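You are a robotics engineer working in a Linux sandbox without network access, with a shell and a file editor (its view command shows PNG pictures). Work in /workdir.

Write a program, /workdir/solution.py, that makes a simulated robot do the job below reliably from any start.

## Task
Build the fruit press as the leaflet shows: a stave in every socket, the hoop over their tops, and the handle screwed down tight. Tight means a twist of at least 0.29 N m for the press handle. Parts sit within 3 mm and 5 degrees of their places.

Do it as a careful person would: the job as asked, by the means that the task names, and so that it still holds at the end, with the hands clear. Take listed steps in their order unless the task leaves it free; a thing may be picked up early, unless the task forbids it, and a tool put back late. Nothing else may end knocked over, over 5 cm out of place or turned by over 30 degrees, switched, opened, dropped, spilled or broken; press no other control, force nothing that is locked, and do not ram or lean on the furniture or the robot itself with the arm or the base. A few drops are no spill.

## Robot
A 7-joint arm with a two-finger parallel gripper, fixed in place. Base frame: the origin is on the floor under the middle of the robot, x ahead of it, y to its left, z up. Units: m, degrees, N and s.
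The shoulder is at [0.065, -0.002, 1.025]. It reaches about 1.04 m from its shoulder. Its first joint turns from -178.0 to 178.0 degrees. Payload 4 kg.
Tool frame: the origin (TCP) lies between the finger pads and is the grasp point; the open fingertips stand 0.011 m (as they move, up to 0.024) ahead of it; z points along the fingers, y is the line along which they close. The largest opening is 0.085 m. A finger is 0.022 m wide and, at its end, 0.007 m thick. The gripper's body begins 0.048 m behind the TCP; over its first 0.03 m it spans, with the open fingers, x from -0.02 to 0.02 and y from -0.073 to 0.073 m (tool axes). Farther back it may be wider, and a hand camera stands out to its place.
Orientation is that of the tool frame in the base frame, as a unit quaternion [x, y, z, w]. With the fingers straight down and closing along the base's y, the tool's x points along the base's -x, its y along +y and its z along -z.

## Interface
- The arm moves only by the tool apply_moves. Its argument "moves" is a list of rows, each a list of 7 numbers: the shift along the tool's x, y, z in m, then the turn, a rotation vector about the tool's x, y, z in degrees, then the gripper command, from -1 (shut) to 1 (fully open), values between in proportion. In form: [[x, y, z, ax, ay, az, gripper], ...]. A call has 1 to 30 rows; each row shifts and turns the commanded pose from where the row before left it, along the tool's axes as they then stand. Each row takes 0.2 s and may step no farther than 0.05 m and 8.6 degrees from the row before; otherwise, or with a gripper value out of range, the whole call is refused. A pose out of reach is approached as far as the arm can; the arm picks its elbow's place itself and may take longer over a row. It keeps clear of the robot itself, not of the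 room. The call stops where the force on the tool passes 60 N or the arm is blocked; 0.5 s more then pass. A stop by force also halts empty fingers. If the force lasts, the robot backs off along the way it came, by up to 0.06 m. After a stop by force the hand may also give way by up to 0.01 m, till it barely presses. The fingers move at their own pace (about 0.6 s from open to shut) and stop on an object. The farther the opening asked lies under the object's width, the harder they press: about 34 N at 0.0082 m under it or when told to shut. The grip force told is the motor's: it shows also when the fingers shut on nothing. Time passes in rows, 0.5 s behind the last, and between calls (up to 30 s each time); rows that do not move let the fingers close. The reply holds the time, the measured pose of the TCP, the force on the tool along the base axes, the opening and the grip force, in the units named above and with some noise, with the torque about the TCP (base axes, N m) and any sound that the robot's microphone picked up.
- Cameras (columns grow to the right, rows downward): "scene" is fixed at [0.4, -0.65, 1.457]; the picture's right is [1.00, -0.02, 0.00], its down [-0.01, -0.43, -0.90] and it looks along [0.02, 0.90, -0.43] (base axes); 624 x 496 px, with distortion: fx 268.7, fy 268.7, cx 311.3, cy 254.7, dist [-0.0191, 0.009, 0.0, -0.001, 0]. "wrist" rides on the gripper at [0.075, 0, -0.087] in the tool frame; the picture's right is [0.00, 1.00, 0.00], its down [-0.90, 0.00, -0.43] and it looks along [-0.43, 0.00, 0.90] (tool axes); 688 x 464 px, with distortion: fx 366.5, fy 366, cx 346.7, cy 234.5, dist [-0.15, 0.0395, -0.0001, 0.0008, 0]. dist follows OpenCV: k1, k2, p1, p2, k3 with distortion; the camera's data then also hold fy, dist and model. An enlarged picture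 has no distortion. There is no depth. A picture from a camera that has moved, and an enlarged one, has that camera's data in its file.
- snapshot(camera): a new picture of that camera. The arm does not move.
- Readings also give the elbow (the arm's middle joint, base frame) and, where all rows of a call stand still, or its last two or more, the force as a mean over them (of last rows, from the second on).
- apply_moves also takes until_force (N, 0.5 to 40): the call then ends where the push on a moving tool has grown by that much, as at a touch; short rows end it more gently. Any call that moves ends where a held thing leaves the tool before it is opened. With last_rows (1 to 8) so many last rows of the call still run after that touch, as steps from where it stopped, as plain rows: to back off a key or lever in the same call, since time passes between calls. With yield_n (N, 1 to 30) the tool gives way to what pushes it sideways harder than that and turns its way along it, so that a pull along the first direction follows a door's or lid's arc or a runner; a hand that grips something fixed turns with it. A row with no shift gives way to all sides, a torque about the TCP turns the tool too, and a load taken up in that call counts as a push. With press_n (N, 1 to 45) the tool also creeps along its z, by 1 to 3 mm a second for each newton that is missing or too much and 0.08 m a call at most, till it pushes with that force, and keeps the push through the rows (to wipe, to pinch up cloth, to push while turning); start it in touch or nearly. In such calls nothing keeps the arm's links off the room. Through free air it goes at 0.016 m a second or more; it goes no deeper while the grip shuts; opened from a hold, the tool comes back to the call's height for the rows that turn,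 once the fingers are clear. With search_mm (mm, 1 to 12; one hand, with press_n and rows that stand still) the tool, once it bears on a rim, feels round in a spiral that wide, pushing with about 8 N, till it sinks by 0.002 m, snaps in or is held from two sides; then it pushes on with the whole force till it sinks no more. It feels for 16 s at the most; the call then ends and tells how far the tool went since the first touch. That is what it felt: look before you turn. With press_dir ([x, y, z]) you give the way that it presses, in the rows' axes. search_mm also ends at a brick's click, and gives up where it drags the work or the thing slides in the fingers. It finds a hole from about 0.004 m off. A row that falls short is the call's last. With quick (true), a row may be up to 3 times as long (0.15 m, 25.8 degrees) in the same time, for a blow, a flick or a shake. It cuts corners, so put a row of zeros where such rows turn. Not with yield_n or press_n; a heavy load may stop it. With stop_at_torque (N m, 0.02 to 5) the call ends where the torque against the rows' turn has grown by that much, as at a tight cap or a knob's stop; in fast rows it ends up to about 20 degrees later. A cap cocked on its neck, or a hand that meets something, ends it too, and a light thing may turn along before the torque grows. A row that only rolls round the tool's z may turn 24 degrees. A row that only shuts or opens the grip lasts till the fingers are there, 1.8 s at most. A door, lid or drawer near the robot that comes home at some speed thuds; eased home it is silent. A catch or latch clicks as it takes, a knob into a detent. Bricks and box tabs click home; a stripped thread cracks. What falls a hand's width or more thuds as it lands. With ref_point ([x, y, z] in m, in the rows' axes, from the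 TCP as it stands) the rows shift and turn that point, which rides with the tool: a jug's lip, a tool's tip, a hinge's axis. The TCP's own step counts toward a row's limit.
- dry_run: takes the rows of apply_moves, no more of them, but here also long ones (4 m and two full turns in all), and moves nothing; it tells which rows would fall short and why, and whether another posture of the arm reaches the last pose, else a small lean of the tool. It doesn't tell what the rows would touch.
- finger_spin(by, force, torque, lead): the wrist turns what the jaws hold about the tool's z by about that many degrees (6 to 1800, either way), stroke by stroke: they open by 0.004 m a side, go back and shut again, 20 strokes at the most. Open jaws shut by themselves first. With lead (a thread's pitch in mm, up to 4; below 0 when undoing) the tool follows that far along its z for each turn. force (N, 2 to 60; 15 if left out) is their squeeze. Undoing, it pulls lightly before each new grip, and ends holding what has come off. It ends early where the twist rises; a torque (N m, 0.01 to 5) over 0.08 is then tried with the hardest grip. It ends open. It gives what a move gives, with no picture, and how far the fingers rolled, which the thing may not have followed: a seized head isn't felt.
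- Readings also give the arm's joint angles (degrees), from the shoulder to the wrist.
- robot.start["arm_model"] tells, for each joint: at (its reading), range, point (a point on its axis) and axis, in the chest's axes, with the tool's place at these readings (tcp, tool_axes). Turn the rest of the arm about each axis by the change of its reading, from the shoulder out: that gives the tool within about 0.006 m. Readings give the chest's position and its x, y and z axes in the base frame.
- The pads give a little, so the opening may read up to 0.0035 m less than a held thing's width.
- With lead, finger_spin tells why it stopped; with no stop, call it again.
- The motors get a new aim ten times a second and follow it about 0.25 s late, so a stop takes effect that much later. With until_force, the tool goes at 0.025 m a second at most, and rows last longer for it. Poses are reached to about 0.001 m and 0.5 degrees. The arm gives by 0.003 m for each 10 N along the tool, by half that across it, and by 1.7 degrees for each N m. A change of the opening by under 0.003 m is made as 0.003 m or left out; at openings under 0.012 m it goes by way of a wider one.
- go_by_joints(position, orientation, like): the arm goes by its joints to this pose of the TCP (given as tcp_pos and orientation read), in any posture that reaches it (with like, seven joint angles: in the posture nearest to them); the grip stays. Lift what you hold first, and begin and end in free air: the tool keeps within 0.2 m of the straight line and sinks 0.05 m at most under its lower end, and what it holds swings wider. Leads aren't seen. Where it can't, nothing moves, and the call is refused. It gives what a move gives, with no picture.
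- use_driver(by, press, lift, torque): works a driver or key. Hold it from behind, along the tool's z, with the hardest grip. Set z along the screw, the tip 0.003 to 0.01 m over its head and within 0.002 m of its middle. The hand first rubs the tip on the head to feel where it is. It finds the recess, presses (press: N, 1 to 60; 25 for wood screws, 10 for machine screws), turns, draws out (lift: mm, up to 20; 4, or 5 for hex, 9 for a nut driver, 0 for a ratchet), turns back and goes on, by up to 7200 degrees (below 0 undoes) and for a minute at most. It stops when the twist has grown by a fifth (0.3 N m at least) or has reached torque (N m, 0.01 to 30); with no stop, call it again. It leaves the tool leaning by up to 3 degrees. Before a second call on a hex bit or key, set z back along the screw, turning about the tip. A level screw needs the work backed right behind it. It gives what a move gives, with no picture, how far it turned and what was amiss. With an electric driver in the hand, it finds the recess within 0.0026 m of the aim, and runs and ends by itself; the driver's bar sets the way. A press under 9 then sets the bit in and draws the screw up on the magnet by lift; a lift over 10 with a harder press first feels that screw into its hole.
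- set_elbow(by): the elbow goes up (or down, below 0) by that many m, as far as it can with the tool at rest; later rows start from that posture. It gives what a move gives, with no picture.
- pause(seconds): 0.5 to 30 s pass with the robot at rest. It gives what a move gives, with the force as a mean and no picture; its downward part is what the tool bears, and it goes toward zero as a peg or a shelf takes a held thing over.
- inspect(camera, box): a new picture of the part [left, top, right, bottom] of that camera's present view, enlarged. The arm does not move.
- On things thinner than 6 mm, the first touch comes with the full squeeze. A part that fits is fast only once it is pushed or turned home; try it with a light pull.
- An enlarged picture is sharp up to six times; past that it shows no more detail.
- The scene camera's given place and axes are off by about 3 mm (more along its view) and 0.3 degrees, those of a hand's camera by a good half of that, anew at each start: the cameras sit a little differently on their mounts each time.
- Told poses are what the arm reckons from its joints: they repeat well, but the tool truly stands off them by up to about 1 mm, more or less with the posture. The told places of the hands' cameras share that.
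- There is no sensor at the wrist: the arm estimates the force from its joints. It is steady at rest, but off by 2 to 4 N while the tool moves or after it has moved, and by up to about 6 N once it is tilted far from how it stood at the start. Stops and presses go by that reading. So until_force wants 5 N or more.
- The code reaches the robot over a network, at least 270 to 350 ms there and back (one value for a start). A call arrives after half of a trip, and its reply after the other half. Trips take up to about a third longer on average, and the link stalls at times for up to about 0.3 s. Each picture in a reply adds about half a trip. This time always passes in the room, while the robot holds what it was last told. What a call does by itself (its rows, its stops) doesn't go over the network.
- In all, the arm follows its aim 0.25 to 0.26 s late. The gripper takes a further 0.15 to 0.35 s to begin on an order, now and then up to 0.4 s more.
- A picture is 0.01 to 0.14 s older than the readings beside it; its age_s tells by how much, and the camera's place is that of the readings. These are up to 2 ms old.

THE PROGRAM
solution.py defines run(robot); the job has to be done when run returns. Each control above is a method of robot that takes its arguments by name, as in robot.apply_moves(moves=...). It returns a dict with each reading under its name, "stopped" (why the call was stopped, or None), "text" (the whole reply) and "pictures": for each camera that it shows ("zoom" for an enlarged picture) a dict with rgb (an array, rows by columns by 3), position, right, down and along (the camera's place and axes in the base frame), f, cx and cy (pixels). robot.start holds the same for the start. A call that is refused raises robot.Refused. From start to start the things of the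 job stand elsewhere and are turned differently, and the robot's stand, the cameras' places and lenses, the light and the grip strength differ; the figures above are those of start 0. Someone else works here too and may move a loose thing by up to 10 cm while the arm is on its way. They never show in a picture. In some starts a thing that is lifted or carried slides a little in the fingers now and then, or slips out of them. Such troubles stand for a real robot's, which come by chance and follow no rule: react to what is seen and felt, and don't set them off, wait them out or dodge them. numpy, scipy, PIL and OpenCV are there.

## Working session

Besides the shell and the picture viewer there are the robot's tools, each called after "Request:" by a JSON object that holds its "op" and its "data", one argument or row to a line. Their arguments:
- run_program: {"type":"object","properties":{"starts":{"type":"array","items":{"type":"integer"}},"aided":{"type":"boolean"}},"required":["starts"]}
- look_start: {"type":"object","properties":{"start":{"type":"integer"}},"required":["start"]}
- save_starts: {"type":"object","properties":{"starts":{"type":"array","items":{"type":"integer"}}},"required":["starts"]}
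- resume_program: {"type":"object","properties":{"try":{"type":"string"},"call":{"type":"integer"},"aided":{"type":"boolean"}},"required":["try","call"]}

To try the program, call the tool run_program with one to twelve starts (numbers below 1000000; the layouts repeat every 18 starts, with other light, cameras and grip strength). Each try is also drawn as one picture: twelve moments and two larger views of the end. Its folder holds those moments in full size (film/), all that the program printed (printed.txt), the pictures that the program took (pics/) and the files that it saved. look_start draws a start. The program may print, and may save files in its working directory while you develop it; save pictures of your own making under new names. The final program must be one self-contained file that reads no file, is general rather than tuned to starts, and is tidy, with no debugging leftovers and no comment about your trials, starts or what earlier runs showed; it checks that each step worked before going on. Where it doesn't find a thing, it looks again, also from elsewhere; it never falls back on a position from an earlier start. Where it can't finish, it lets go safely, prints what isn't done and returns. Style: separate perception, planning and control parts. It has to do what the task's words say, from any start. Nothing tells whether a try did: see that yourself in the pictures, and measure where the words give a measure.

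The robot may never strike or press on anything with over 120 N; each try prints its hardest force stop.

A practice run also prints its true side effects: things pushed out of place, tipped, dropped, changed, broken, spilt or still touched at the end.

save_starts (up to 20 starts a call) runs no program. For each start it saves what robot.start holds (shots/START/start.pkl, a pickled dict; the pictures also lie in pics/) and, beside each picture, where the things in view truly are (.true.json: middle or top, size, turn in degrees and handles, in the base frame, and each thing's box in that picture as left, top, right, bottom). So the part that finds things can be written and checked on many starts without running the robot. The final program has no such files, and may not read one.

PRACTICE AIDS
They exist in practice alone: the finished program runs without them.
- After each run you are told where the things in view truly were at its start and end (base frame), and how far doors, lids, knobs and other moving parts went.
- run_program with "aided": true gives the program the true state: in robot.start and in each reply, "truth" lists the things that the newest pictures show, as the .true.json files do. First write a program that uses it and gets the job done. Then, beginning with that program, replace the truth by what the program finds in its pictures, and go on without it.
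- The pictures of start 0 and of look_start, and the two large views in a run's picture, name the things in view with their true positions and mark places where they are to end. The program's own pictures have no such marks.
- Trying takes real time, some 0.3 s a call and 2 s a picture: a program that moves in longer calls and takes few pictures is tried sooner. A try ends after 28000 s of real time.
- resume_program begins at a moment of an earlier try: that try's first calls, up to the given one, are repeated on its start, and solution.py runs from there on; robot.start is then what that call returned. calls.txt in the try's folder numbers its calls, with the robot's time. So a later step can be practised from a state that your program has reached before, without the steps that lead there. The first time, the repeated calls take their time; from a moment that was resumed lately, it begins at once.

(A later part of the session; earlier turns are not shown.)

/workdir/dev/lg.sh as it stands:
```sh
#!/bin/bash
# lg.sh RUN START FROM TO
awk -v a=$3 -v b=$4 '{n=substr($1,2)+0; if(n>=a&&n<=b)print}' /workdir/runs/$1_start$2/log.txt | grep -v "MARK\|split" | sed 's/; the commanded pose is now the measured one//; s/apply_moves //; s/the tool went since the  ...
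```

```bash
cd /workdir && cat src/3_planning.py
```

```text
# =====================================================================================
# Planning
# =====================================================================================

class Kinematics:
    """The arm's joints, and its postures with the elbow straight up."""

    def __init__(self, start):
        model = start["arm_model"]
        points = np.array(model["point"]) + start["chest position"]
        self.shoulder = np.array([points[0, 0], points[0, 1], points[1, 2]])
        self.upper = np.linalg.norm(points[3] - points[1])
        self.fore = np.linalg.norm(points[5] - points[3])
        self.hand = np.linalg.norm(np.array(model["tcp"]) - model["point"][5])
        limits = np.array(model["range"])
        self.low = limits[:, 0] + [10, 10, 10, 10, 15, 6, 12]
        self.high = limits[:, 1] - [10, 10, 10, 6, 15, 6, 12]

    def chain(self, q):
        """The tool's pose and the elbow's place at the joint angles q."""
        axes = turn(Z * q[0]) @ turn(Y * q[1])
        elbow = self.shoulder + axes[:, 2] * self.upper
        axes = axes @ turn(-Z * q[2]) @ turn(Y * q[3])
        wrist = elbow + axes[:, 2] * self.fore
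        axes = axes @ turn(-Z * q[4]) @ turn(Y * q[5]) @ turn(Z * (180 - q[6]))
        return pose(wrist + axes[:, 2] * self.hand, axes), elbow

    def postures(self, tool):
        """The joint angles, within their limits, that bring the tool to a pose."""
        wrist = tool[:3, 3] - self.hand * tool[:3, 2] - self.shoulder
        out = np.hypot(*wrist[:2])
        cosine = (wrist @ wrist - self.upper ** 2 - self.fore ** 2) / (2 * self.upper * self.fore)
        if abs(cosine) > 1 or out < 0.2:
            return []
        bend = np.arccos(cosine)
        pitch = np.arctan2(out, wrist[2]) - np.arctan2(self.fore * np.sin(bend), self.upper + self.fore * cosine)
        arm = [bearing(wrist), np.degrees(pitch), 0.0, np.degrees(bend)]
        m = (turn(Z * arm[0]) @ turn(Y * (arm[1] + arm[3]))).T @ tool[:3, :3] @ turn(Z * 180)
        a, b, c = np.degrees([-np.arctan2(m[1, 2], m[0, 2]), np.arccos(np.clip(m[2, 2], -1, 1)),
                              -np.arctan2(m[2, 1], -m[2, 0])])
        both = np.array([arm + [a, b, c], arm + [wrap(a + 180), -b, wrap(c + 180)]])
        return [q for q in both if b > 12 and (q > self.low).all() and (q < self.high).all()]

    def follow(self, q, tools):
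        """The postures along a row of tool poses, from q on without a jump; or None."""
        track = []
        for tool in tools:
            q = min(self.postures(tool), key=lambda option: abs(option - q).max(), default=None)
            if q is None or (track and abs(q - track[-1]).max() > 50):
                return None
            track.append(q)
        return track

    @staticmethod
    def strain(q):
        """Grows as a posture nears the robot's back, a stretched arm, a straight wrist or a joint's end."""
        over = [2 * (abs(q[0]) - 78), 35 - q[3], q[3] - 125, (abs(q[4]) - 80) / 2,
                30 - abs(q[5]), abs(q[5]) - 100, (abs(q[6]) - 130) / 2]
        return float(np.sum(np.maximum(over, 0) ** 2)) / 400

    @staticmethod
    def effort(a, b):
        return float(np.linalg.norm((a - b) * [1, 1, 0.5, 1, 0.5, 0.5, 0.4])) / 100


class Obstacles:
    """Everything that the hand has to keep clear of, as points."""
    AMPLE = 0.04

    def __init__(self, world, but=None):
        self.table, self.leaflet = world.table, world.leaflet
        things = [t for t in world.loose if t is not but] + world.press_parts()
        clouds = [apply(world.pan, skin(None))] + [apply(t.frame, skin(t.kind)) for t in things]
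        if world.leaflet is not None:
            half = LEAFLET_WIDTH / 2 + 0.02
            sheet = [(u * LEAFLET_DEPTH - 0.015, y, u * (LEAFLET_HEIGHT + 0.015))
                     for u in np.linspace(0, 1, 20) for y in np.linspace(-half, half, 28)]
            clouds.append(apply(world.leaflet, sheet))
        self.points = np.vstack(clouds)
        self.tall = self.points[self.points[:, 2] > self.table + 0.12]

    def room(self, tool, solids):
        """The least distance from solids that ride with the tool to any thing."""
        if self.leaflet is not None:
            if apply(inverse(self.leaflet) @ tool, [[0, 0, -0.31], [0.05, 0, -0.1]])[:, 0].max() > LEAFLET_DEPTH:
                return -1.0
        extent = solid_vertices(solids)[0]
        local = (self.points - tool[:3, 3]) @ tool[:3, :3]
        local = local[((local > extent.min(0) - self.AMPLE) & (local < extent.max(0) + self.AMPLE)).all(1)]
        return min([self.AMPLE] + [solid.distance(local).min() for solid in solids if len(local)])

    def headroom(self, tool, solids):
        """The height of the solids over the table."""
        vertices, margins = solid_vertices(solids)
        return (vertices @ tool[2, :3] - margins).min() + tool[2, 3] - self.table

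    def forearm_room(self, elbow, wrist):
        along = np.clip((self.tall - elbow) @ (wrist - elbow) / np.sum((wrist - elbow) ** 2), 0, 1)
        return np.linalg.norm(self.tall - elbow - np.outer(along, wrist - elbow), axis=1).min() - 0.06


@lru_cache(maxsize=64)
def solid_vertices(solids):
    vertices = [solid.vertices() for solid in solids]
    return np.vstack(vertices), np.concatenate([np.full(len(v), s.margin) for v, s in zip(vertices, solids)])


@dataclass(eq=False)
class Approach:
    """Tool poses that lead in straight lines from an entry in free air to the work; q is the entry's posture."""
    way: list
    opening: float
    cost: float
    q: np.ndarray = None

    @property
    def entry(self):
        return self.way[0]

    @property
    def tool(self):
        return self.way[-1]


def descent(tool, offset):
    return [shifted(tool, offset * share) for share in (1, 0.7, 0.3, 0)]


def pinch(point, heading, tilt, width, floor):
    """The tool pose whose pads meet over point, with the fingers' lowest corner at the height floor."""
    axes, inset = attitude(heading, tilt), 0.010
    rise = inset * np.cos(np.radians(tilt)) + PAD_HALF_WIDTH * abs(np.sin(np.radians(tilt)))
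    return pose(np.array([point[0], point[1], floor + rise]) - axes[:, 2] * (fingertip(width) - inset), axes)


def poke(point, heading, tilt):
    """The tool pose whose shut fingers bear on point, flat or with their lower edge."""
    return pose(point, attitude(heading, tilt)) @ pose((PAD_HALF_WIDTH * np.sign(tilt), 0, -fingertip(0.0)))


class Planner:
    """Chooses grasps, places, viewpoints and the ways between them."""
    HEADINGS = np.arange(-180, 180, 15.0)
    ANY_TILT = {tilt: abs(tilt) / 40 for tilt in (0, 15, -15, 30, -30, 45, 60, 70)}

    def __init__(self, kinematics, world):
        self.kin, self.world = kinematics, world
        self.barred = []

    def allowed(self, q):
        """Whether a posture is unlike all those that the robot has refused to go to."""
        return all(self.kin.effort(q, other) > 0.12 for other in self.barred)

    def order_of_work(self):
        """The parts in the pan's frame, in the leaflet's order; each half of the staves from its far end on."""
        parts = [Thing(PLATE, pose(Z * PAN_FLOOR))]
        parts += [Thing(BLOCK, pose(Z * (PAN_FLOOR + PLATE_HEIGHT + i * BLOCK_HEIGHT))) for i in range(BLOCK.count)]
        source = (np.mean([t.middle for t in self.world.of_kind(STAVE)] or [self.kin.shoulder], 0) + self.kin.shoulder) / 2
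        for half in ([9, 10, 11, 0, 1, 2], [3, 4, 5, 6, 7, 8]):
            ends = [np.linalg.norm(apply(self.world.pan, socket_pose(i)[:3, 3]) - source) for i in half]
            parts += [Thing(STAVE, socket_pose(i)) for i in (half if ends[0] > ends[-1] else half[::-1])]
        return parts + [Thing(HOOP, pose(Z * HOOP_SEAT)), Thing(COLLAR, pose(Z * (HANDLE_SEAT - COLLAR_HEIGHT))),
                        Thing(HANDLE, pose(Z * (HANDLE_SEAT + THREAD_LENGTH - THREAD_PITCH / 2)))]

    # ---- choosing among tool poses

    def choose(self, options, q, obstacles, load=(), least=0.002, useful=None):
        """The cheapest of the Approaches that is within reach, clear and useful; or None."""
        ranked = []
        for option in options:
            for start in filter(self.allowed, self.kin.postures(option.entry)):
                track = self.kin.follow(start, option.way)
                if track:
                    total = option.cost + self.kin.effort(q, start) + max(map(self.kin.strain, track))
                    ranked.append(Approach(option.way, option.opening, total, start))
        best = None
        for option in sorted(ranked, key=lambda each: each.cost):
            if best is not None and option.cost >= best.cost:
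                break
            hand = hand_solids(option.opening)
            if obstacles.headroom(option.tool, hand[8:]) < 0.003 or obstacles.headroom(option.tool, hand[:8:4]) < 0:
                continue
            room = min(obstacles.room(tool, hand) for tool in option.way)
            if room < least or (load and obstacles.room(option.entry, load) < 0.002):
                continue
            option.cost += (max(0.012 - room, 0) / 0.007) ** 2
            if (best is None or option.cost < best.cost) and (useful is None or useful(option)):
                best = option
        return best

    def viewpoint(self, target, distance, q, gap, held=None, headings=None, wanted_slant=0):
        """A pose from which the hand camera sees target, past what is held, at about that distance and slant."""
        options = []
        for heading in self.HEADINGS if headings is None else headings:
            for slant, far in itertools.product(range(wanted_slant - 10, 60, 10), (1.0, 0.85, 0.7)):
                axes = attitude(heading, slant + (7 if held else 17))
                camera = target - attitude(heading, slant)[:, 2] * distance * far
                aside = 0 if headings is None else abs(heading - headings[0]) / 30
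                options.append(Approach([pose(camera - axes @ CAMERA_PLACE, axes)], gap,
                                        ((slant - wanted_slant) / 25) ** 2 + 4 * (1 - far) + aside))
        return self.choose(options, q, Obstacles(self.world), part_solids(held.kind, held.frame) if held else (), 0.025)

    # ---- grasps

    def fetch(self, kind, tilts, q):
        """Which loose part to go for and the plan for it: to "use" it, or first to "move" or to "drag" it.

        Parts that have fallen, or lie where the growing press will be in the way, come first.
        """
        world = self.world
        means = {"use": lambda t: None if world.askew(t) else self.grasp(t, tilts, q),
                 "move": lambda t: self.grasp(t, self.ANY_TILT, q), "drag": lambda t: self.drag(t, q)}
        things = world.of_kind(kind)
        nook = world.pan[:3, 3] + unit((world.pan[:3, 3] - self.kin.shoulder) * [1, 1, 0]) * 0.03
        upright = [t for t in things if lean(t.frame) < 20]
        urgent = [t for t in things if world.askew(t) or np.linalg.norm(t.middle - nook) < 0.14]
        for among, hows in ((upright, ["use"]), (urgent, means), (things, means)):
            for how in hows:
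                plans = [(how, plan, t) for t in among for plan in [means[how](t)] if plan]
                if plans:
                    return min(plans, key=lambda each: each[1].cost + 6 * np.linalg.norm(each[2].middle - nook))
        return None, None, None

    def grasp(self, thing, tilts, q, obstacles=None):
        """How to take a loose part, with a hold that lets it be put down; tilts maps the hand's tilts to costs."""
        kind, options = thing.kind, []
        top, askew = np.vstack(thing.pieces())[:, 2].max(), self.world.askew(thing)
        for rest in kind.rests:
            sample = Thing(kind, resting(kind, rest, np.zeros(3), 0.0))
            motion = thing.frame @ inverse(sample.frame)
            for tool, opening, cost in self._grasps(sample, tilts) if lean(motion) < (110 if askew else 20) else ():
                tool = motion @ tool
                across = tool[:3, 1]
                if abs(across[2]) < 0.72 and tool[2, 2] < -0.3:
                    up = unit(Z - across * across[2]) * (top - tool[2, 3] + 0.059)
                    options.append(Approach(descent(tool, up), opening, cost + 3 * across[2] ** 2))
        return self.choose(options, q, obstacles or Obstacles(self.world, but=thing), least=0.0015)

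    def _grasps(self, thing, tilts):
        """Tool poses, openings and costs for a part that rests at the origin."""
        kind, middle = thing.kind, thing.middle
        if kind is STAVE and abs(thing.frame[2, 2]) > 0.7:
            for side in (0, 180):
                yield pinch(middle, bearing(thing.frame[:3, 0]) + side, 0, STAVE_THICK, STAVE_LENGTH - 0.017), 0.036, 0.0
        elif kind is STAVE:
            width = STAVE_WIDTH if abs(thing.frame[2, 1]) > 0.7 else STAVE_THICK
            for end, (tilt, cost), back, play in itertools.product(
                    (1, -1), tilts.items(), (0.022, 0.010, 0.034, 0.048, 0.058), (0.014, 0.008)):
                along = thing.frame[:3, 2] * end
                yield (pinch(middle - along * back, bearing(along), tilt, width, 0.002), width + play,
                       cost + 40 * abs(back - 0.022) + 80 * (0.014 - play))
        elif kind is HOOP:
            for heading, (tilt, cost), side in itertools.product(self.HEADINGS, tilts.items(), (90, -90)):
                wall = middle + direction(heading + side) * (HOOP_OUTER + HOOP_INNER) / 2
                yield pinch(wall, heading, tilt, kind.grip_width, 0.003), kind.grip_width + 0.022, cost
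        else:
            floor = {PLATE: 0.016, BLOCK: 0.014, COLLAR: 0.002, HANDLE: 0.005}[kind]
            headings = (0, 180) if kind is HANDLE else self.HEADINGS
            for heading, (tilt, cost), play in itertools.product(headings, tilts.items(), (0.018, 0.010)):
                yield (pinch(middle, heading, tilt, kind.grip_width, floor), kind.grip_width + play,
                       cost + 60 * (0.018 - play))

    def usable_tilts(self, seat, rise, tilts, q):
        """Those of the tilts with which the hand can also bring a round part down to its seat, with their costs.

        A tilt that leaves the part no room to turn a little between the pads costs more.
        """
        def usable(tilt):
            tool, _, _ = next(self._grasps(Thing(seat.kind, pose()), {tilt: 0.0}))
            return self.placement(Thing(seat.kind, inverse(tool)), seat.frame, Z * rise, self.HEADINGS, q)

        return {tilt: tilt / 40 + (0.0 if usable(tilt - 5) else 0.6) for tilt in tilts if usable(tilt)}

    def way_out(self, held, tool, q):
        """Poses by which a part that was just gripped gets clear: straight up, or first out from under something."""
        obstacles, load = Obstacles(self.world), part_solids(held.kind, held.frame)
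        solids = load + hand_solids(held.kind.grip_width)
        needed = min(obstacles.room(tool, solids), 0) - 0.002
        ways = []
        for aside in [0 * X] + [direction(a) * far + Z * 0.004 for far in (0.03, 0.07) for a in range(0, 360, 30)]:
            corner = shifted(tool, aside)
            tops = [shifted(corner, Z * up) for up in (0.04, 0.08, 0.12, 0.15)]
            top = next((at for at in tops if obstacles.room(at, load) > 0.01), tops[-1])
            way = between(tool, corner, 5) + between(corner, top, 12)
            ways.append([corner, top] if aside.any() else [top])
            if self.kin.follow(q, way) and all(obstacles.room(at, solids) > needed for at in way):
                return ways[-1]
        return ways[0]

    def drag(self, thing, q):
        """How to drag a part that cannot be taken where it lies to where it can, with the shut fingers on its top."""
        world, obstacles = self.world, Obstacles(self.world, but=thing)
        touches = [Approach(descent(poke(point, heading, tilt), Z * 0.06), 0.0,
                            tilt / 30 + 15 * np.linalg.norm(point - thing.middle))
                   for point in self._top_points(thing) if point[2] < world.table + 0.055
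                   for heading in self.HEADINGS for tilt in (0, 15, 30, 45, 60)]
        touch = self.choose(touches, q, obstacles)
        if touch is None:
            return None
        body = part_solids(thing.kind, thing.frame)
        needed = min(obstacles.room(pose(), body), 0.004) - 0.002
        options = []
        for ahead, length in itertools.product(direction(self.HEADINGS), (0.04, 0.07, 0.1, 0.14)):
            end = thing.middle + ahead * length
            if world.on_table(end) > min(world.on_table(thing.middle), 0.0) - 0.02:
                scrapes = sum(obstacles.room(pose(ahead * s), body) < needed for s in np.arange(0.01, length, 0.01))
                way = touch.way + between(touch.tool, shifted(touch.tool, ahead * length), 4)
                options.append(Approach(way, 0.0, 10 * length + scrapes - 40 * obstacles.room(pose(ahead * length), body)))

        def useful(option):
            moved = Thing(thing.kind, shifted(thing.frame, 0.8 * (option.tool - touch.tool)[:3, 3]))
            return self.grasp(moved, self.ANY_TILT, q, obstacles)

        return self.choose(options, q, obstacles, useful=useful)

    @staticmethod
    def _top_points(thing):
        if thing.kind is HOOP:
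            return apply(thing.frame, circle((HOOP_INNER + HOOP_OUTER) / 2, HOOP_HEIGHT, 8))
        if thing.kind is STAVE:
            half = abs(thing.frame[2, :2]) @ [STAVE_WIDTH, STAVE_THICK] / 2
            return [thing.middle + thing.frame[:3, 2] * s + Z * half for s in (0, 0.03, -0.03, 0.055, -0.055)]
        return [np.r_[thing.middle[:2], apply(thing.frame, skin(thing.kind))[:, 2].max()]]

    # ---- places

    def placement(self, held, seat, offset, yaws, q, opening=None):
        """How to bring a held part onto its seat from that offset, turned by any of the yaws.

        A stave may lean toward the robot within its socket's play, which brings the far sockets within reach.
        """
        foot = seat[:3, 3]
        hinge = unit(np.cross(Z, self.kin.shoulder - foot))
        leans = ((0, 0), (0, 3), (1, 5), (2, 6), (2.5, 8)) if held.kind is STAVE else ((0, 0),)
        options = []
        for yaw, (seated, hovering) in itertools.product(yaws, leans):
            tool = seat @ pose(rotation=turn(Z * yaw)) @ inverse(held.frame)
            entry = shifted(turned_about(foot, hinge * hovering) @ tool, seat[:3, :3] @ offset)
            way = [entry] + descent(turned_about(foot, hinge * seated) @ tool, offset * Z)[1:]
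            options.append(Approach(way, opening or held.kind.grip_width + 0.012, 0.7 * seated + 0.03 * hovering))
        return self.choose(options, q, Obstacles(self.world), part_solids(held.kind, held.frame))

    def free_spots(self, near, wanted, count=10):
        """Bare places on the table with their costs: near the given points, with the wanted room around."""
        obstacles = Obstacles(self.world)
        low, high = self.world.area[:, 0].min(0), self.world.area[:, 0].max(0)
        spots = []
        for x, y in itertools.product(np.arange(low[0], high[0], 0.03), np.arange(low[1], high[1], 0.03)):
            spot = np.array([x, y, self.world.table])
            inside, out = self.world.on_table(spot), np.linalg.norm((spot - self.kin.shoulder)[:2])
            if inside > 0.02 and 0.33 < out < 0.68:
                room = np.linalg.norm(obstacles.points[:, :2] - spot[:2], axis=1).min()
                way = sum(np.linalg.norm((spot - point)[:2]) for point in near)
                if room > 0.4 * wanted:
                    spots.append((2 * way + 4 * max(1 - room / wanted, 0) + 15 * max(0.08 - inside, 0), spot))
        chosen = []
        for cost, spot in sorted(spots, key=lambda pair: pair[0]):
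            if len(chosen) < count and all(np.linalg.norm(spot - other) > 0.05 for _, other in chosen):
                chosen.append((cost, spot))
        return chosen

    def standing_place(self, held, q):
        """Where and how to stand a held stave on its end, with little wood behind it for the camera."""
        here = self.kin.chain(q)[0][:3, 3]
        wood = np.array([t.middle for t in self.world.loose] + [self.world.pan[:3, 3]] * 4)
        options = []
        for (cost, spot), yaw in itertools.product(self.free_spots([here, self.world.pan[:3, 3]], 0.08), self.HEADINGS):
            tool = pose(spot, turn(Z * yaw)) @ inverse(held.frame)
            behind = (wood - spot) @ turn(Z * bearing(tool[:3, 2]))
            clutter = np.sum((behind[:, 0] > 0) & (abs(behind[:, 1]) < 0.07 + 0.15 * behind[:, 0]))
            options.append(Approach(descent(tool, Z * 0.025), 0.05, cost + 0.15 * clutter))
        return self.choose(options, q, Obstacles(self.world), part_solids(STAVE, held.frame), least=0.006)

    def handier_place(self, held, tilts, q, gap):
        """Where and how to put a held part down so that it can be taken again with one of the tilts."""
        here, obstacles = self.kin.chain(q)[0][:3, 3], Obstacles(self.world)
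        kind, load = held.kind, part_solids(held.kind, held.frame)
        rests = [rest for rest in kind.rests if rest[2] @ held.frame[2, :3] < -0.3]
        options = []
        for (cost, spot), yaw, rest in itertools.product(self.free_spots([here], 0.13), self.HEADINGS, rests):
            tool = resting(kind, turn(Z * yaw) @ rest, spot, self.world.table) @ inverse(held.frame)
            if obstacles.room(tool, load) > 0.015:
                options.append(Approach(descent(tool, Z * 0.03), gap + 0.016, cost))
        return self.choose(options, q, obstacles, load, 0.004,
                           lambda plan: self.grasp(Thing(kind, plan.tool @ held.frame), tilts, plan.q, obstacles))

    def any_place(self, held, q, gap):
        """A way down to the barest place on the table, with the hand tilted as it is and from well above."""
        here, obstacles = self.kin.chain(q)[0], Obstacles(self.world)
        options = []
        for (cost, spot), yaw in itertools.product(self.free_spots([], 0.16), self.HEADINGS):
            tool = pose(spot, turn(Z * yaw) @ here[:3, :3])
            tool = shifted(tool, Z * (0.005 - obstacles.headroom(tool, hand_solids(gap + 0.016))))
            options.append(Approach(descent(tool, Z * (held.kind.height + 0.04)), gap + 0.016, cost))
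        return self.choose(options, q, obstacles)

    # ---- ways

    def route(self, q, goal, solids, carrying=False):
        """Stops (tool pose, posture) that lead by straight joint moves from q to an Approach's entry; or None."""
        obstacles = Obstacles(self.world)
        stops = [(self.kin.chain(q)[0], q), (goal.entry, goal.q)]
        for share in (0, 1, 0.5):
            like = q + (goal.q - q) * share
            tool = self.kin.chain(like)[0]
            inward = unit((self.kin.shoulder - tool[:3, 3]) * [1, 1, 0])
            shifts = [Z * up + inward * back for up in (0.04, 0.09, 0.15, 0.22) for back in (0, 0.12)]
            shifts += [turn(Z * a) @ inward * 0.09 + Z * 0.018 for a in range(0, 360, 30)]
            for via in (shifted(tool, shift) for shift in shifts):
                stops += [(via, track[0]) for track in [self.kin.follow(like, [via])] if track]
            for shoulder, elbow in ((12, 0), (24, 0), (15, 20), (30, 15)):
                raised = like - [0, shoulder, like[2], elbow, 0, 0, 0]
                if abs(raised[5]) > 15 and raised[3] > 25:
                    stops.append((self.kin.chain(raised)[0], raised))
        rooms = [self._room_at(obstacles, posture, solids) for _, posture in stops]
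        lengths = np.array([[0.4 + self.kin.effort(qa, qb) + 2 * np.linalg.norm((a - b)[:3, 3])
                             for b, qb in stops] for a, qa in stops])
        for i, (tool, posture) in enumerate(stops[2:], 2):
            if rooms[i] < 0.012 or not self.allowed(posture):
                lengths[:, i] = np.inf
            elif carrying:
                lengths[:, i] += 30 * max(0.03 - self.world.on_table(tool[:3, 3]), 0)
        checked = set()
        for _ in range(400):
            path = shortest_path(lengths)
            if path is None:
                return None
            leg = next((leg for leg in zip(path, path[1:]) if leg not in checked), None)
            if leg is None:
                return [stops[i] for i in path[1:]]
            checked.add(leg)
            if not self._leg_clear(obstacles, *(stops[i][1] for i in leg), *(rooms[i] for i in leg), solids):
                lengths[leg] = np.inf
        return None

    def _room_at(self, obstacles, q, solids):
        tool, elbow = self.kin.chain(q)
        return min(obstacles.room(tool, solids), obstacles.headroom(tool, solids),
                   obstacles.forearm_room(elbow, apply(tool, -Z * self.kin.hand)))

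    def _leg_clear(self, obstacles, a, b, room_a, room_b, solids):
        count = 3 + int(self.kin.effort(a, b) * 70)
        shares = np.linspace(0, 1, count + 1)
        places = np.array([self.kin.chain(a + (b - a) * s)[0][:3, 3] for s in shares])
        for i in sorted(range(1, count), key=lambda k: k * 0.618 % 1):
            from_a, to_b = np.linalg.norm(places[i] - places[[0, -1]], axis=1)
            needed = min(0.022, room_a - 0.003 + 0.12 * from_a, room_b - 0.003 + 0.12 * to_b)
            if self._room_at(obstacles, a + (b - a) * shares[i], solids) < needed:
                return False
        return True


def shortest_path(lengths):
    """The shortest way from node 0 to node 1 through a matrix of lengths, or None."""
    best = np.full(len(lengths), np.inf)
    best[0] = 0.0
    before = np.zeros(len(lengths), int)
    for _ in range(6):
        through = best[:, None] + lengths
        better = through.min(0) < best
        before[better], best[better] = through.argmin(0)[better], through.min(0)[better]
    if np.isinf(best[1]):
        return None
    path = [1]
    while path[0] != 0:
        path.insert(0, int(before[path[0]]))
    return path
```

```bash
cd /workdir && for s in 1 2 3 5 6 7 10 11 13 15 16 17; do echo -n "$s: "; grep confirm runs/023_start$s/log.txt | awk '{printf "%s ", $NF}'; echo; done; for s in 1 2 3 5 10 11 13 15 16 17; do echo "-- $s"; grep -E "  handle" runs/023_start$s/log.txt | tail -2 | cut -c1-120;  grep -E "stroke" runs/023_start$s/log.txt | awk '{printf "%s ", $4}'; echo; done; bash dev/lg.sh 023 1 86 104; bash dev/lg.sh 023 11 165 184; bash dev/lg.sh 023 13 100 118
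```

```text
1: 0.72 0.87 0.7 0.72 0.89 0.85 0.84 0.9 0.93 0.91 0.86 0.82 0.8 0.85 0.87 0.85 0.9 0.88 0.91 
2: 0.77 0.88 0.71 0.74 0.78 0.87 0.77 0.9 0.88 0.82 0.79 0.76 0.88 0.75 0.79 0.89 0.9 0.98 0.84 
3: 0.8 0.79 0.83 0.86 0.87 0.91 0.94 0.91 0.88 0.9 0.88 0.91 0.79 0.88 0.87 0.84 0.96 0.79 0.9 
5: 0.87 0.8 0.68 0.91 0.86 0.88 0.88 0.93 0.91 0.91 0.89 0.92 0.88 0.8 0.94 0.9 0.92 0.95 0.97 
6: 0.89 0.71 0.63 0.75 0.84 0.84 0.67 0.82 0.87 0.85 0.87 0.69 0.83 0.82 0.84 
7: 0.88 0.89 0.67 0.83 0.84 0.83 0.94 0.95 0.78 0.97 0.96 0.93 0.97 0.82 0.84 
10: 0.85 0.86 0.7 0.72 0.9 0.93 0.83 0.83 0.86 0.96 0.94 0.9 0.88 0.9 0.89 0.94 0.94 0.88 0.92 
11: 0.82 0.86 0.78 0.91 0.84 0.92 0.92 0.82 0.8 0.87 0.89 0.88 0.84 0.81 0.87 0.93 0.92 0.92 
13: 0.86 0.85 0.66 0.87 0.9 0.9 0.91 0.89 0.87 0.88 0.95 0.93 0.83 0.91 0.86 0.93 0.87 0.88 0.93 
15: 0.8 0.85 0.61 0.92 0.76 0.82 0.93 0.82 0.88 0.87 0.84 0.75 0.84 0.69 0.8 0.82 0.84 0.98 0.84 
16: 0.85 0.88 0.55 0.88 0.88 0.94 0.86 0.93 0.9 0.88 0.77 0.77 0.92 0.89 0.85 0.86 0.94 0.73 0.86 
17: 0.84 0.86 0.78 0.84 0.88 0.91 0.9 0.92 0.93 0.88 0.91 0.78 0.74 0.86 0.9 0.96 0.92 0.82 0.95 
-- 1
[602 1344s]   handle [-0.2  0.2  0. ] yaw 0.3 lean 0.0 0.62
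[611 1364s]   handle [-0.5  0.1  0. ] yaw 32.5 lean 0.0 0.74
180 180 180 212 88 60 181 179 61 
-- 2
[685 1542s]   handle [ 0.9 -0.5  0. ] yaw 0.1 lean 0.0 0.62
[694 1561s]   handle [0.2 0.4 0. ] yaw 33.2 lean 0.0 0.59
180 85 96 180 180 180 180 180 57 
-- 3
[634 1349s]   handle [ 0.7 -0.   0. ] yaw 0.1 lean 0.0 0.74
[643 1365s]   handle [-0.2 -0.1  0. ] yaw 0.8 lean 0.0 0.72
180 180 180 180 180 180 180 23 
-- 5
[597 1262s]   handle [-0. -0.  0.] yaw 31.3 lean 0.0 0.78
[606 1283s]   handle [0.8 0.1 0. ] yaw 33.0 lean 0.0 0.72
180 179 97 84 180 179 180 229 43 
-- 10
[704 1651s]   handle [0.3 0.5 0. ] yaw -0.5 lean 0.0 0.7
[713 1671s]   handle [-0.8  0.7  0. ] yaw 32.7 lean 0.0 0.68
180 179 180 179 179 161 198 58 
-- 11
[649 1444s]   handle [0.7 0.4 0. ] yaw -0.1 lean 0.0 0.66
[658 1465s]   handle [-0.   0.2  0. ] yaw 33.0 lean 0.0 0.72
180 180 180 180 180 180 180 63 
-- 13
[669 1524s]   handle [-0.3 -0.6  0. ] yaw 1.2 lean 0.0 0.58
[678 1544s]   handle [-0.4  0.1  0. ] yaw 32.7 lean 0.0 0.73
180 179 179 67 114 179 84 96 196 41 
-- 15
[574 1236s]   handle [ 0.1 -0.3  0. ] yaw 1.0 lean 0.0 0.61
[583 1256s]   handle [0.3 0.6 0. ] yaw 32.8 lean 0.0 0.7
180 181 180 180 180 180 180 57 
-- 16
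[592 1259s]   handle [ 0.  -0.1  0. ] yaw 0.5 lean 0.0 0.67
[601 1281s]   handle [-0.6 -0.5  0. ] yaw 32.6 lean 0.0 0.68
180 180 180 116 65 95 85 180 180 57 
-- 17
[694 1566s]   handle [-1.2 -0.1  0. ] yaw 0.5 lean 0.0 0.62
[703 1587s]   handle [ 0.1 -0.5  0. ] yaw 32.9 lean 0.0 0.7
179 180 180 180 180 180 180 57 
[86 209s]     seat [ 0.26  0.16  0.28 -0.12  0.96  0.02] 96
[86 209s]   confirm 0.7
[86 209s] take block [ 763. -102.  759.] tilt 15 q [ -4.  58.   0.  54.  12.  58. -48.] cost 1.4
[90 218s]   seen [-0.04  0.3   0.  ] 0.0 0.89 0.8602277610657499
[94 228s] SETBACK the fingers did not get a good hold of the block
[94 228s] examine [ 763. -102.  771.] ['block']
[102 254s]   missing []
[102 254s] loose [('stave', [0.287, 0.63]), ('stave', [0.134, 0.659]), ('stave', [0.253, 0.715]), ('stave', [0.153, 0.51]), ('stave', [0.305, 0.344]), ('stave', [0.364, 0
[102 254s] take block [835. -77. 759.] tilt 15 q [-6. 67.  0. 33. -1. 65.  6.] cost 1.1
[104 262s]   seen [0.15 0.09 0.  ] 0.0 0.95 0.8663297128723518
[165 382s]     seat [ 0.2  -0.04  0.12  0.03  0.07 -0.31] 96
[165 382s]   confirm 0.91
[165 382s] take stave [283. 687. 746.] tilt 30 q [ 81.  52.   0.  80.  37.  29. -66.] cost 0.9
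[169 393s]   seen [ 1.01 -0.33  0.  ] -0.2 0.97 0.9869223363286265
[173 400s] SETBACK the fingers did not get a good hold of the stave
[173 400s] examine [283. 687. 770.] ['stave']
[182 426s]   missing []
[182 426s] loose [('hoop', [0.772, 0.204]), ('handle', [0.265, 0.375]), ('collar', [0.511, 0.221]), ('stave', [0.185, 0.825]), ('stave', [0.151, 0.721]), ('stave', [-0.0,
[182 426s] take stave [320. 765. 746.] tilt 30 q [ 79.  62.   0.  55.  26.  41. -52.] cost 1.1
[100 242s]     seat [ 0.2   0.13  0.19 -0.13  0.35 -0.  ] 108
[100 242s]   confirm 0.87
[100 242s] take stave [813. 242. 747.] tilt 35 q [ 27.  58.   0.  67.  40.  32. -67.] cost 0.5
[104 251s]   seen [-0.39 -0.76  0.  ] 0.0 0.96 0.9902521008403361
[108 258s] SETBACK the fingers did not get a good hold of the stave
[108 258s] examine [813. 242. 771.] ['stave']
[117 286s]   missing []
[117 286s] loose [('hoop', [0.817, -0.452]), ('collar', [0.523, -0.351]), ('handle', [0.489, -0.099]), ('stave', [0.513, 0.149]), ('stave', [0.499, 0.246]), ('stave', [0.
[117 286s] take stave [810. 158. 747.] tilt 30 q [ 17.  55.   0.  72.  25.  27. -43.] cost 1.1
```

```bash
cd /workdir && for a in "1 89 95" "11 168 174" "13 103 109"; do set -- $a; awk -v a=$2 -v b=$3 '$1>=a&&$1<=b' runs/023_start$1/trace.txt | cut -c1-230; echo; done; bash dev/lg.sh 023 1 102 102 900;  bash dev/lg.sh 023 11 182 182 900; bash dev/lg.sh 023 13 117 117 900; ls runs/023_start1/009*
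```

```text
89 218.1 go_by_joints {} -> [0.7613, -0.1004, 0.8354] [-1.2, 0.8, -0.1] [-0.35, -0.15, 0.06] 0.0675 0.0 [-3.8, 57.7, -0.1, 53.7, 12.2, 58.1, -48.5]
90 218.1 snapshot {'camera': 'wrist'} ->
91 222.5 apply_moves {'moves': (13, [-15.2, -0.2, 55.9, 0.0, 0.0, 0.0], 0.6), 'until_force': 10} -> [0.7613, -0.0996, 0.7777] [-0.1, 0.5, 2.1] [0.0, 0.13, -0.03] 0.0675 0.0 [-3.4, 61.7, 0.7, 56.3, 12.4, 51.7, -49.8]
92 224.6 apply_moves {'moves': (1, [0.0, 0.0, 0.0, 0.0, 0.0, 0.0], -1.0)} -> [0.7613, -0.0995, 0.7782] [-0.1, 0.5, 2.1] [-0.01, 0.13, -0.04] 0.0 23.4 [-3.4, 61.6, 0.7, 56.3, 12.4, 51.7, -49.8]
93 226.5 apply_moves {'moves': (1, [0.0, 0.0, 0.0, 0.0, 0.0, 0.0], 0.6)} -> [0.7613, -0.0994, 0.7782] [-0.1, 0.4, 2.2] [0.01, 0.14, -0.03] 0.0685 0.2 [-3.4, 61.6, 0.7, 56.3, 12.4, 51.7, -49.8]
94 228.0 apply_moves {'moves': (3, [15.0, 0.0, -56.0, 0.0, 0.0, 0.0], 0.6)} -> [0.761, -0.1001, 0.8356] [0.8, 0.7, 0.0] [-0.14, 0.22, 0.1] 0.0685 0.0 [-3.6, 57.7, 0.5, 53.8, 11.7, 58.1, -48.2]
95 230.3 go_by_joints {} -> [0.7231, -0.0785, 1.0657] [0.5, 0.4, -0.4] [-0.05, 0.17, 0.14] 0.0685 0.0 [-3.2, 40.0, 0.6, 47.3, 7.1, 77.3, -26.9]

168 392.6 go_by_joints {} -> [0.262, 0.6665, 0.8111] [2.8, -1.1, -0.7] [0.18, 0.25, 0.24] 0.0359 0.0 [81.0, 51.5, 0.9, 79.9, 36.4, 28.5, -65.4]
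169 392.6 snapshot {'camera': 'wrist'} ->
170 396.1 apply_moves {'moves': (9, [-20.8, 0.8, 37.1, -0.1, 0.0, 0.1], -0.15), 'until_force': 10} -> [0.2629, 0.6668, 0.768] [2.4, -1.4, 0.2] [0.06, 0.35, 0.24] 0.0359 0.0 [82.6, 55.6, 3.9, 80.5, 37.3, 23.7, -68.3]
171 397.8 apply_moves {'moves': (1, [0.0, 0.0, 0.0, 0.0, 0.0, 0.0], -1.0)} -> [0.2633, 0.6669, 0.7685] [2.5, -1.5, 0.1] [0.06, 0.37, 0.24] 0.0 20.5 [82.6, 55.5, 3.9, 80.5, 37.3, 23.7, -68.3]
172 399.3 apply_moves {'moves': (1, [0.0, 0.0, 0.0, 0.0, 0.0, 0.0], -0.15)} -> [0.2633, 0.6668, 0.7684] [2.5, -1.5, 0.1] [0.06, 0.36, 0.23] 0.0359 0.1 [82.6, 55.5, 3.9, 80.5, 37.3, 23.7, -68.3]
173 400.5 apply_moves {'moves': (2, [21.2, 0.1, -36.9, 0.0, 0.0, 0.0], -0.15)} -> [0.264, 0.6663, 0.8116] [1.9, -0.6, -2.0] [0.25, 0.23, -0.03] 0.0359 0.1 [81.0, 51.4, 1.1, 79.9, 35.9, 28.3, -64.7]
174 404.3 go_by_joints {} -> [0.2604, 0.6469, 1.0648] [3.0, -0.2, -2.4] [0.11, 0.4, 0.07] 0.0359 0.0 [74.0, 40.7, -2.0, 46.3, 6.1, 76.4, -16.1]

103 250.6 go_by_joints {} -> [0.783, 0.248, 0.8115] [1.2, -1.3, -0.3] [0.4, 0.0, 0.08] 0.036 0.0 [27.0, 58.4, 0.4, 66.4, 39.0, 32.4, -66.2]
104 250.6 snapshot {'camera': 'wrist'} ->
105 254.1 apply_moves {'moves': (9, [-24.8, 0.8, 34.9, 0.0, 0.0, 0.0], -0.15), 'until_force': 10} -> [0.7831, 0.2465, 0.7685] [1.3, -0.5, 0.1] [0.2, 0.09, 0.06] 0.036 0.1 [28.2, 62.1, 3.2, 67.1, 39.7, 28.1, -69.3]
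106 255.6 apply_moves {'moves': (1, [0.0, 0.0, 0.0, 0.0, 0.0, 0.0], -1.0)} -> [0.783, 0.2465, 0.7687] [1.4, -0.4, 0.2] [0.2, 0.1, 0.06] 0.0 19.9 [28.2, 62.1, 3.2, 67.1, 39.7, 28.1, -69.3]
107 257.1 apply_moves {'moves': (1, [0.0, 0.0, 0.0, 0.0, 0.0, 0.0], -0.15)} -> [0.783, 0.2465, 0.7687] [1.3, -0.6, 0.0] [0.22, 0.09, 0.08] 0.036 0.1 [28.2, 62.1, 3.2, 67.1, 39.7, 28.1, -69.3]
108 258.4 apply_moves {'moves': (2, [24.6, 0.0, -35.0, 0.0, 0.0, 0.0], -0.15)} -> [0.7835, 0.2472, 0.8122] [1.4, -0.2, -1.6] [0.11, -0.02, 0.02] 0.036 0.0 [27.3, 58.2, 1.2, 66.8, 38.4, 31.8, -65.8]
109 261.6 go_by_joints {} -> [0.7163, 0.2425, 1.0533] [1.1, -2.0, -0.9] [0.52, -0.13, 0.3] 0.036 0.2 [25.1, 37.5, 0.2, 58.0, 12.4, 60.1, -28.7]

[102 254s]   missing []
[102 254s] loose [('stave', [0.287, 0.63]), ('stave', [0.134, 0.659]), ('stave', [0.253, 0.715]), ('stave', [0.153, 0.51]), ('stave', [0.305, 0.344]), ('stave', [0.364, 0.645]), ('stave', [0.292, 0.406]), ('stave', [0.242, 0.448]), ('stave', [0.458, 0.499]), ('stave', [0.185, 0.474]), ('stave', [0.407, 0.537]), ('stave', [0.368, 0.57]), ('handle', [0.399, 0.182]), ('hoop', [0.816, 0.101]), ('block', [0.835, -0.077]), ('collar', [0.564, 0.024])]
[102 254s] take block [835. -77. 759.] tilt 15 q [-6. 67.  0. 33. -1. 65.  6.] cost 1.1
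[182 426s]   missing []
[182 426s] loose [('hoop', [0.772, 0.204]), ('handle', [0.265, 0.375]), ('collar', [0.511, 0.221]), ('stave', [0.185, 0.825]), ('stave', [0.151, 0.721]), ('stave', [-0.0, 0.685]), ('stave', [0.045, 0.617]), ('stave', [0.333, 0.667]), ('stave', [0.101, 0.599]), ('stave', [0.32, 0.765]), ('stave', [0.226, 0.71]), ('stave', [0.175, 0.513]), ('stave', [0.127, 0.535]), ('stave', [0.362, 0.631])]
[182 426s] take stave [320. 765. 746.] tilt 30 q [ 79.  62.   0.  55.  26.  41. -52.] cost 1.1
[117 286s]   missing []
[117 286s] loose [('hoop', [0.817, -0.452]), ('collar', [0.523, -0.351]), ('handle', [0.489, -0.099]), ('stave', [0.513, 0.149]), ('stave', [0.499, 0.246]), ('stave', [0.494, 0.352]), ('stave', [0.532, 0.431]), ('stave', [0.525, 0.294]), ('stave', [0.81, 0.158]), ('stave', [0.523, 0.194]), ('stave', [0.727, 0.305]), ('stave', [0.679, 0.135]), ('stave', [0.665, 0.248]), ('stave', [0.665, 0.395]), ('stave', [0.669, 0.184])]
[117 286s] take stave [810. 158. 747.] tilt 30 q [ 17.  55.   0.  72.  25.  27. -43.] cost 1.1
runs/023_start1/0090.pkl
runs/023_start1/0090_look.jpg
runs/023_start1/0090_seen.jpg
runs/023_start1/0096.pkl
runs/023_start1/0096_look.jpg
runs/023_start1/0098.pkl
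runs/023_start1/0098_look.jpg
```

```bash
cd /workdir && ls runs/023_start10/ | grep -v "^0\|state" ; ls runs/023_start10/film; cat runs/023_start10/printed.txt | tail -30 | cut -c1-250; bash dev/lg.sh 024 7 0 40 200; awk '$1<=14' runs/024_start7/trace.txt | cut -c1-250
```

```text
calls.txt
d
film
film.png
log.txt
pics
printed.txt
solution.py
trace.txt
00_0s.png
01_51s.png
02_92s.png
03_164s.png
04_266s.png
05_374s.png
06_583s.png
07_766s.png
08_948s.png
09_1171s.png
10_1369s.png
11_1673s.png
real 1975 built 19
[0 0s] drag stave [679.  81. 747.] [ 10.  39. -60.] tilt 0
[4 1031s]   seen [-0.54 -0.64  0.  ] -0.2 1.0 0.9447692722856886
[7 1040s] examine [690. 120. 771.] ['stave']
[15 1064s]   missing []
[15 1064s] take stave [692. 117. 747.] tilt 30 q [ 19.  43.   0. 100.  55.  18. -81.] cost 1.2
[18 1071s]   seen [-0.41  0.21  0.  ] -0.4 0.96 0.9863606121091151
[24 1086s] put [623.8 143.9 740.6] yaw 45.0 lean 0.0 q [44. 53.  0. 96. 74. 64. 36.] cost 1.1
[25 1086s]   hold [-0.91  0.12  1.08] [ 0.17  0.23 -0.33] 0.99
[26 1090s]   down [ 0.5 -0.   0. ] yaw -0.0 lean 0.2 [ 0.4 -0.9 -0.1]
[28 1092s] take stave [624. 144. 803.] tilt 0 q [14. 42.  0. 66. -0. 71. 31.] cost 0.6
[32 1100s]   seen [-0.97 -0.69  0.  ] -0.9 0.98 0.8752904725019365
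[38 1110s] bring stave q [ 3. 40.  0. 68. -0. 72. 12.] cost 1.1
[39 1110s]   hold [0.83 0.21 1.03] [0.25 0.43 0.04] 0.98
[39 1110s]   pan [-0.37  0.32  0.  ] -0.02 0.72 52
[39 1110s]   wood 59468 0.88
1 1027.2 apply_moves {'moves': (1, [0.0, 0.0, 0.0, 0.0, 0.0, 0.0], -1.0)} -> [0.6046, -0.0034, 0.9515] [-0.8, -0.7, 0.2] [0.2, -0.17, 0.0] 0.0 23.9 [-1.1, 36.3, -1.8, 72.9, 1.8, 71.0, 44.9]
2 1029.1 go_by_joints {} -> [0.6475, 0.0362, 0.9868] [-0.7, -0.5, -0.9] [0.25, -0.06, -0.13] 0.0 24.1 [3.3, 41.6, -0.5, 56.4, 0.6, 82.4, 56.5]
3 1031.1 go_by_joints {} -> [0.6791, 0.0821, 0.8359] [-0.3, 0.0, 0.4] [0.0, -0.07, -0.05] 0.0 24.3 [6.8, 53.5, -1.2, 60.8, 0.8, 65.7, 67.0]
4 1031.1 snapshot {'camera': 'wrist'} ->
5 1035.2 apply_moves {'moves': (13, [-0.8, -0.4, 58.0, 0.0, 0.0, 0.2], -1.0), 'until_force': 8} -> [0.6787, 0.0807, 0.7781] [-0.8, 0.9, 0.5] [-0.12, -0.18, 0.02] 0.0 24.0 [6.6, 57.6, -1.4, 63.7, 1.1, 58.8, 66.9]
6 1038.1 apply_moves {'moves': (10, [40.0, 0.0, 0.0, 0.0, 0.0, 0.0], -1.0), 'press_n': 7, 'press_dir': [-0.0, -0.0, 1.0]} -> [0.6902, 0.1183, 0.7769] [-1.3, -1.8, 6.3] [0.06, -0.41, -0.05] 0.0 20.2 [10.0, 59.9, -1.2, 58.7, 1.1, 61.2, 63.6]
7 1039.9 apply_moves {'moves': (5, [0.0, 0.0, -60.0, 0.0, 0.0, 0.0], -1.0)} -> [0.6887, 0.1196, 0.8316] [-1.1, 0.5, 1.6] [-0.24, -0.09, 0.02] 0.0 24.2 [10.1, 56.1, -1.4, 56.1, 1.4, 67.8, 63.3]
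8 1042.0 go_by_joints {} -> [0.6667, 0.0798, 1.0654] [1.8, 0.5, -0.9] [-0.18, 0.18, 0.0] 0.0 24.7 [-0.5, 35.9, -1.2, 54.9, -14.1, 80.6, 60.7]
9 1042.0 snapshot {'camera': 'wrist'} ->
10 1046.3 go_by_joints {} -> [0.6278, -0.0566, 1.0022] [-0.9, 0.6, -0.2] [0.02, -0.12, -0.42] 0.0 24.2 [-30.0, 41.0, -2.2, 73.3, -45.8, 79.5, 113.7]
11 1046.3 snapshot {'camera': 'wrist'} ->
12 1050.4 go_by_joints {} -> [0.5218, -0.0014, 0.9852] [1.1, -2.4, -1.0] [0.29, 0.1, 0.05] 0.0 24.5 [-29.5, 15.8, -1.0, 128.1, -82.9, 45.4, 132.0]
13 1050.4 snapshot {'camera': 'wrist'} ->
14 1064.5 go_by_joints {} -> [0.5674, 0.2616, 1.0016] [-0.4, -1.6, -0.7] [0.1, -0.32, 0.12] 0.0 23.9 [51.7, 40.9, 2.8, 73.5, 45.6, 79.0, -113.0]
```

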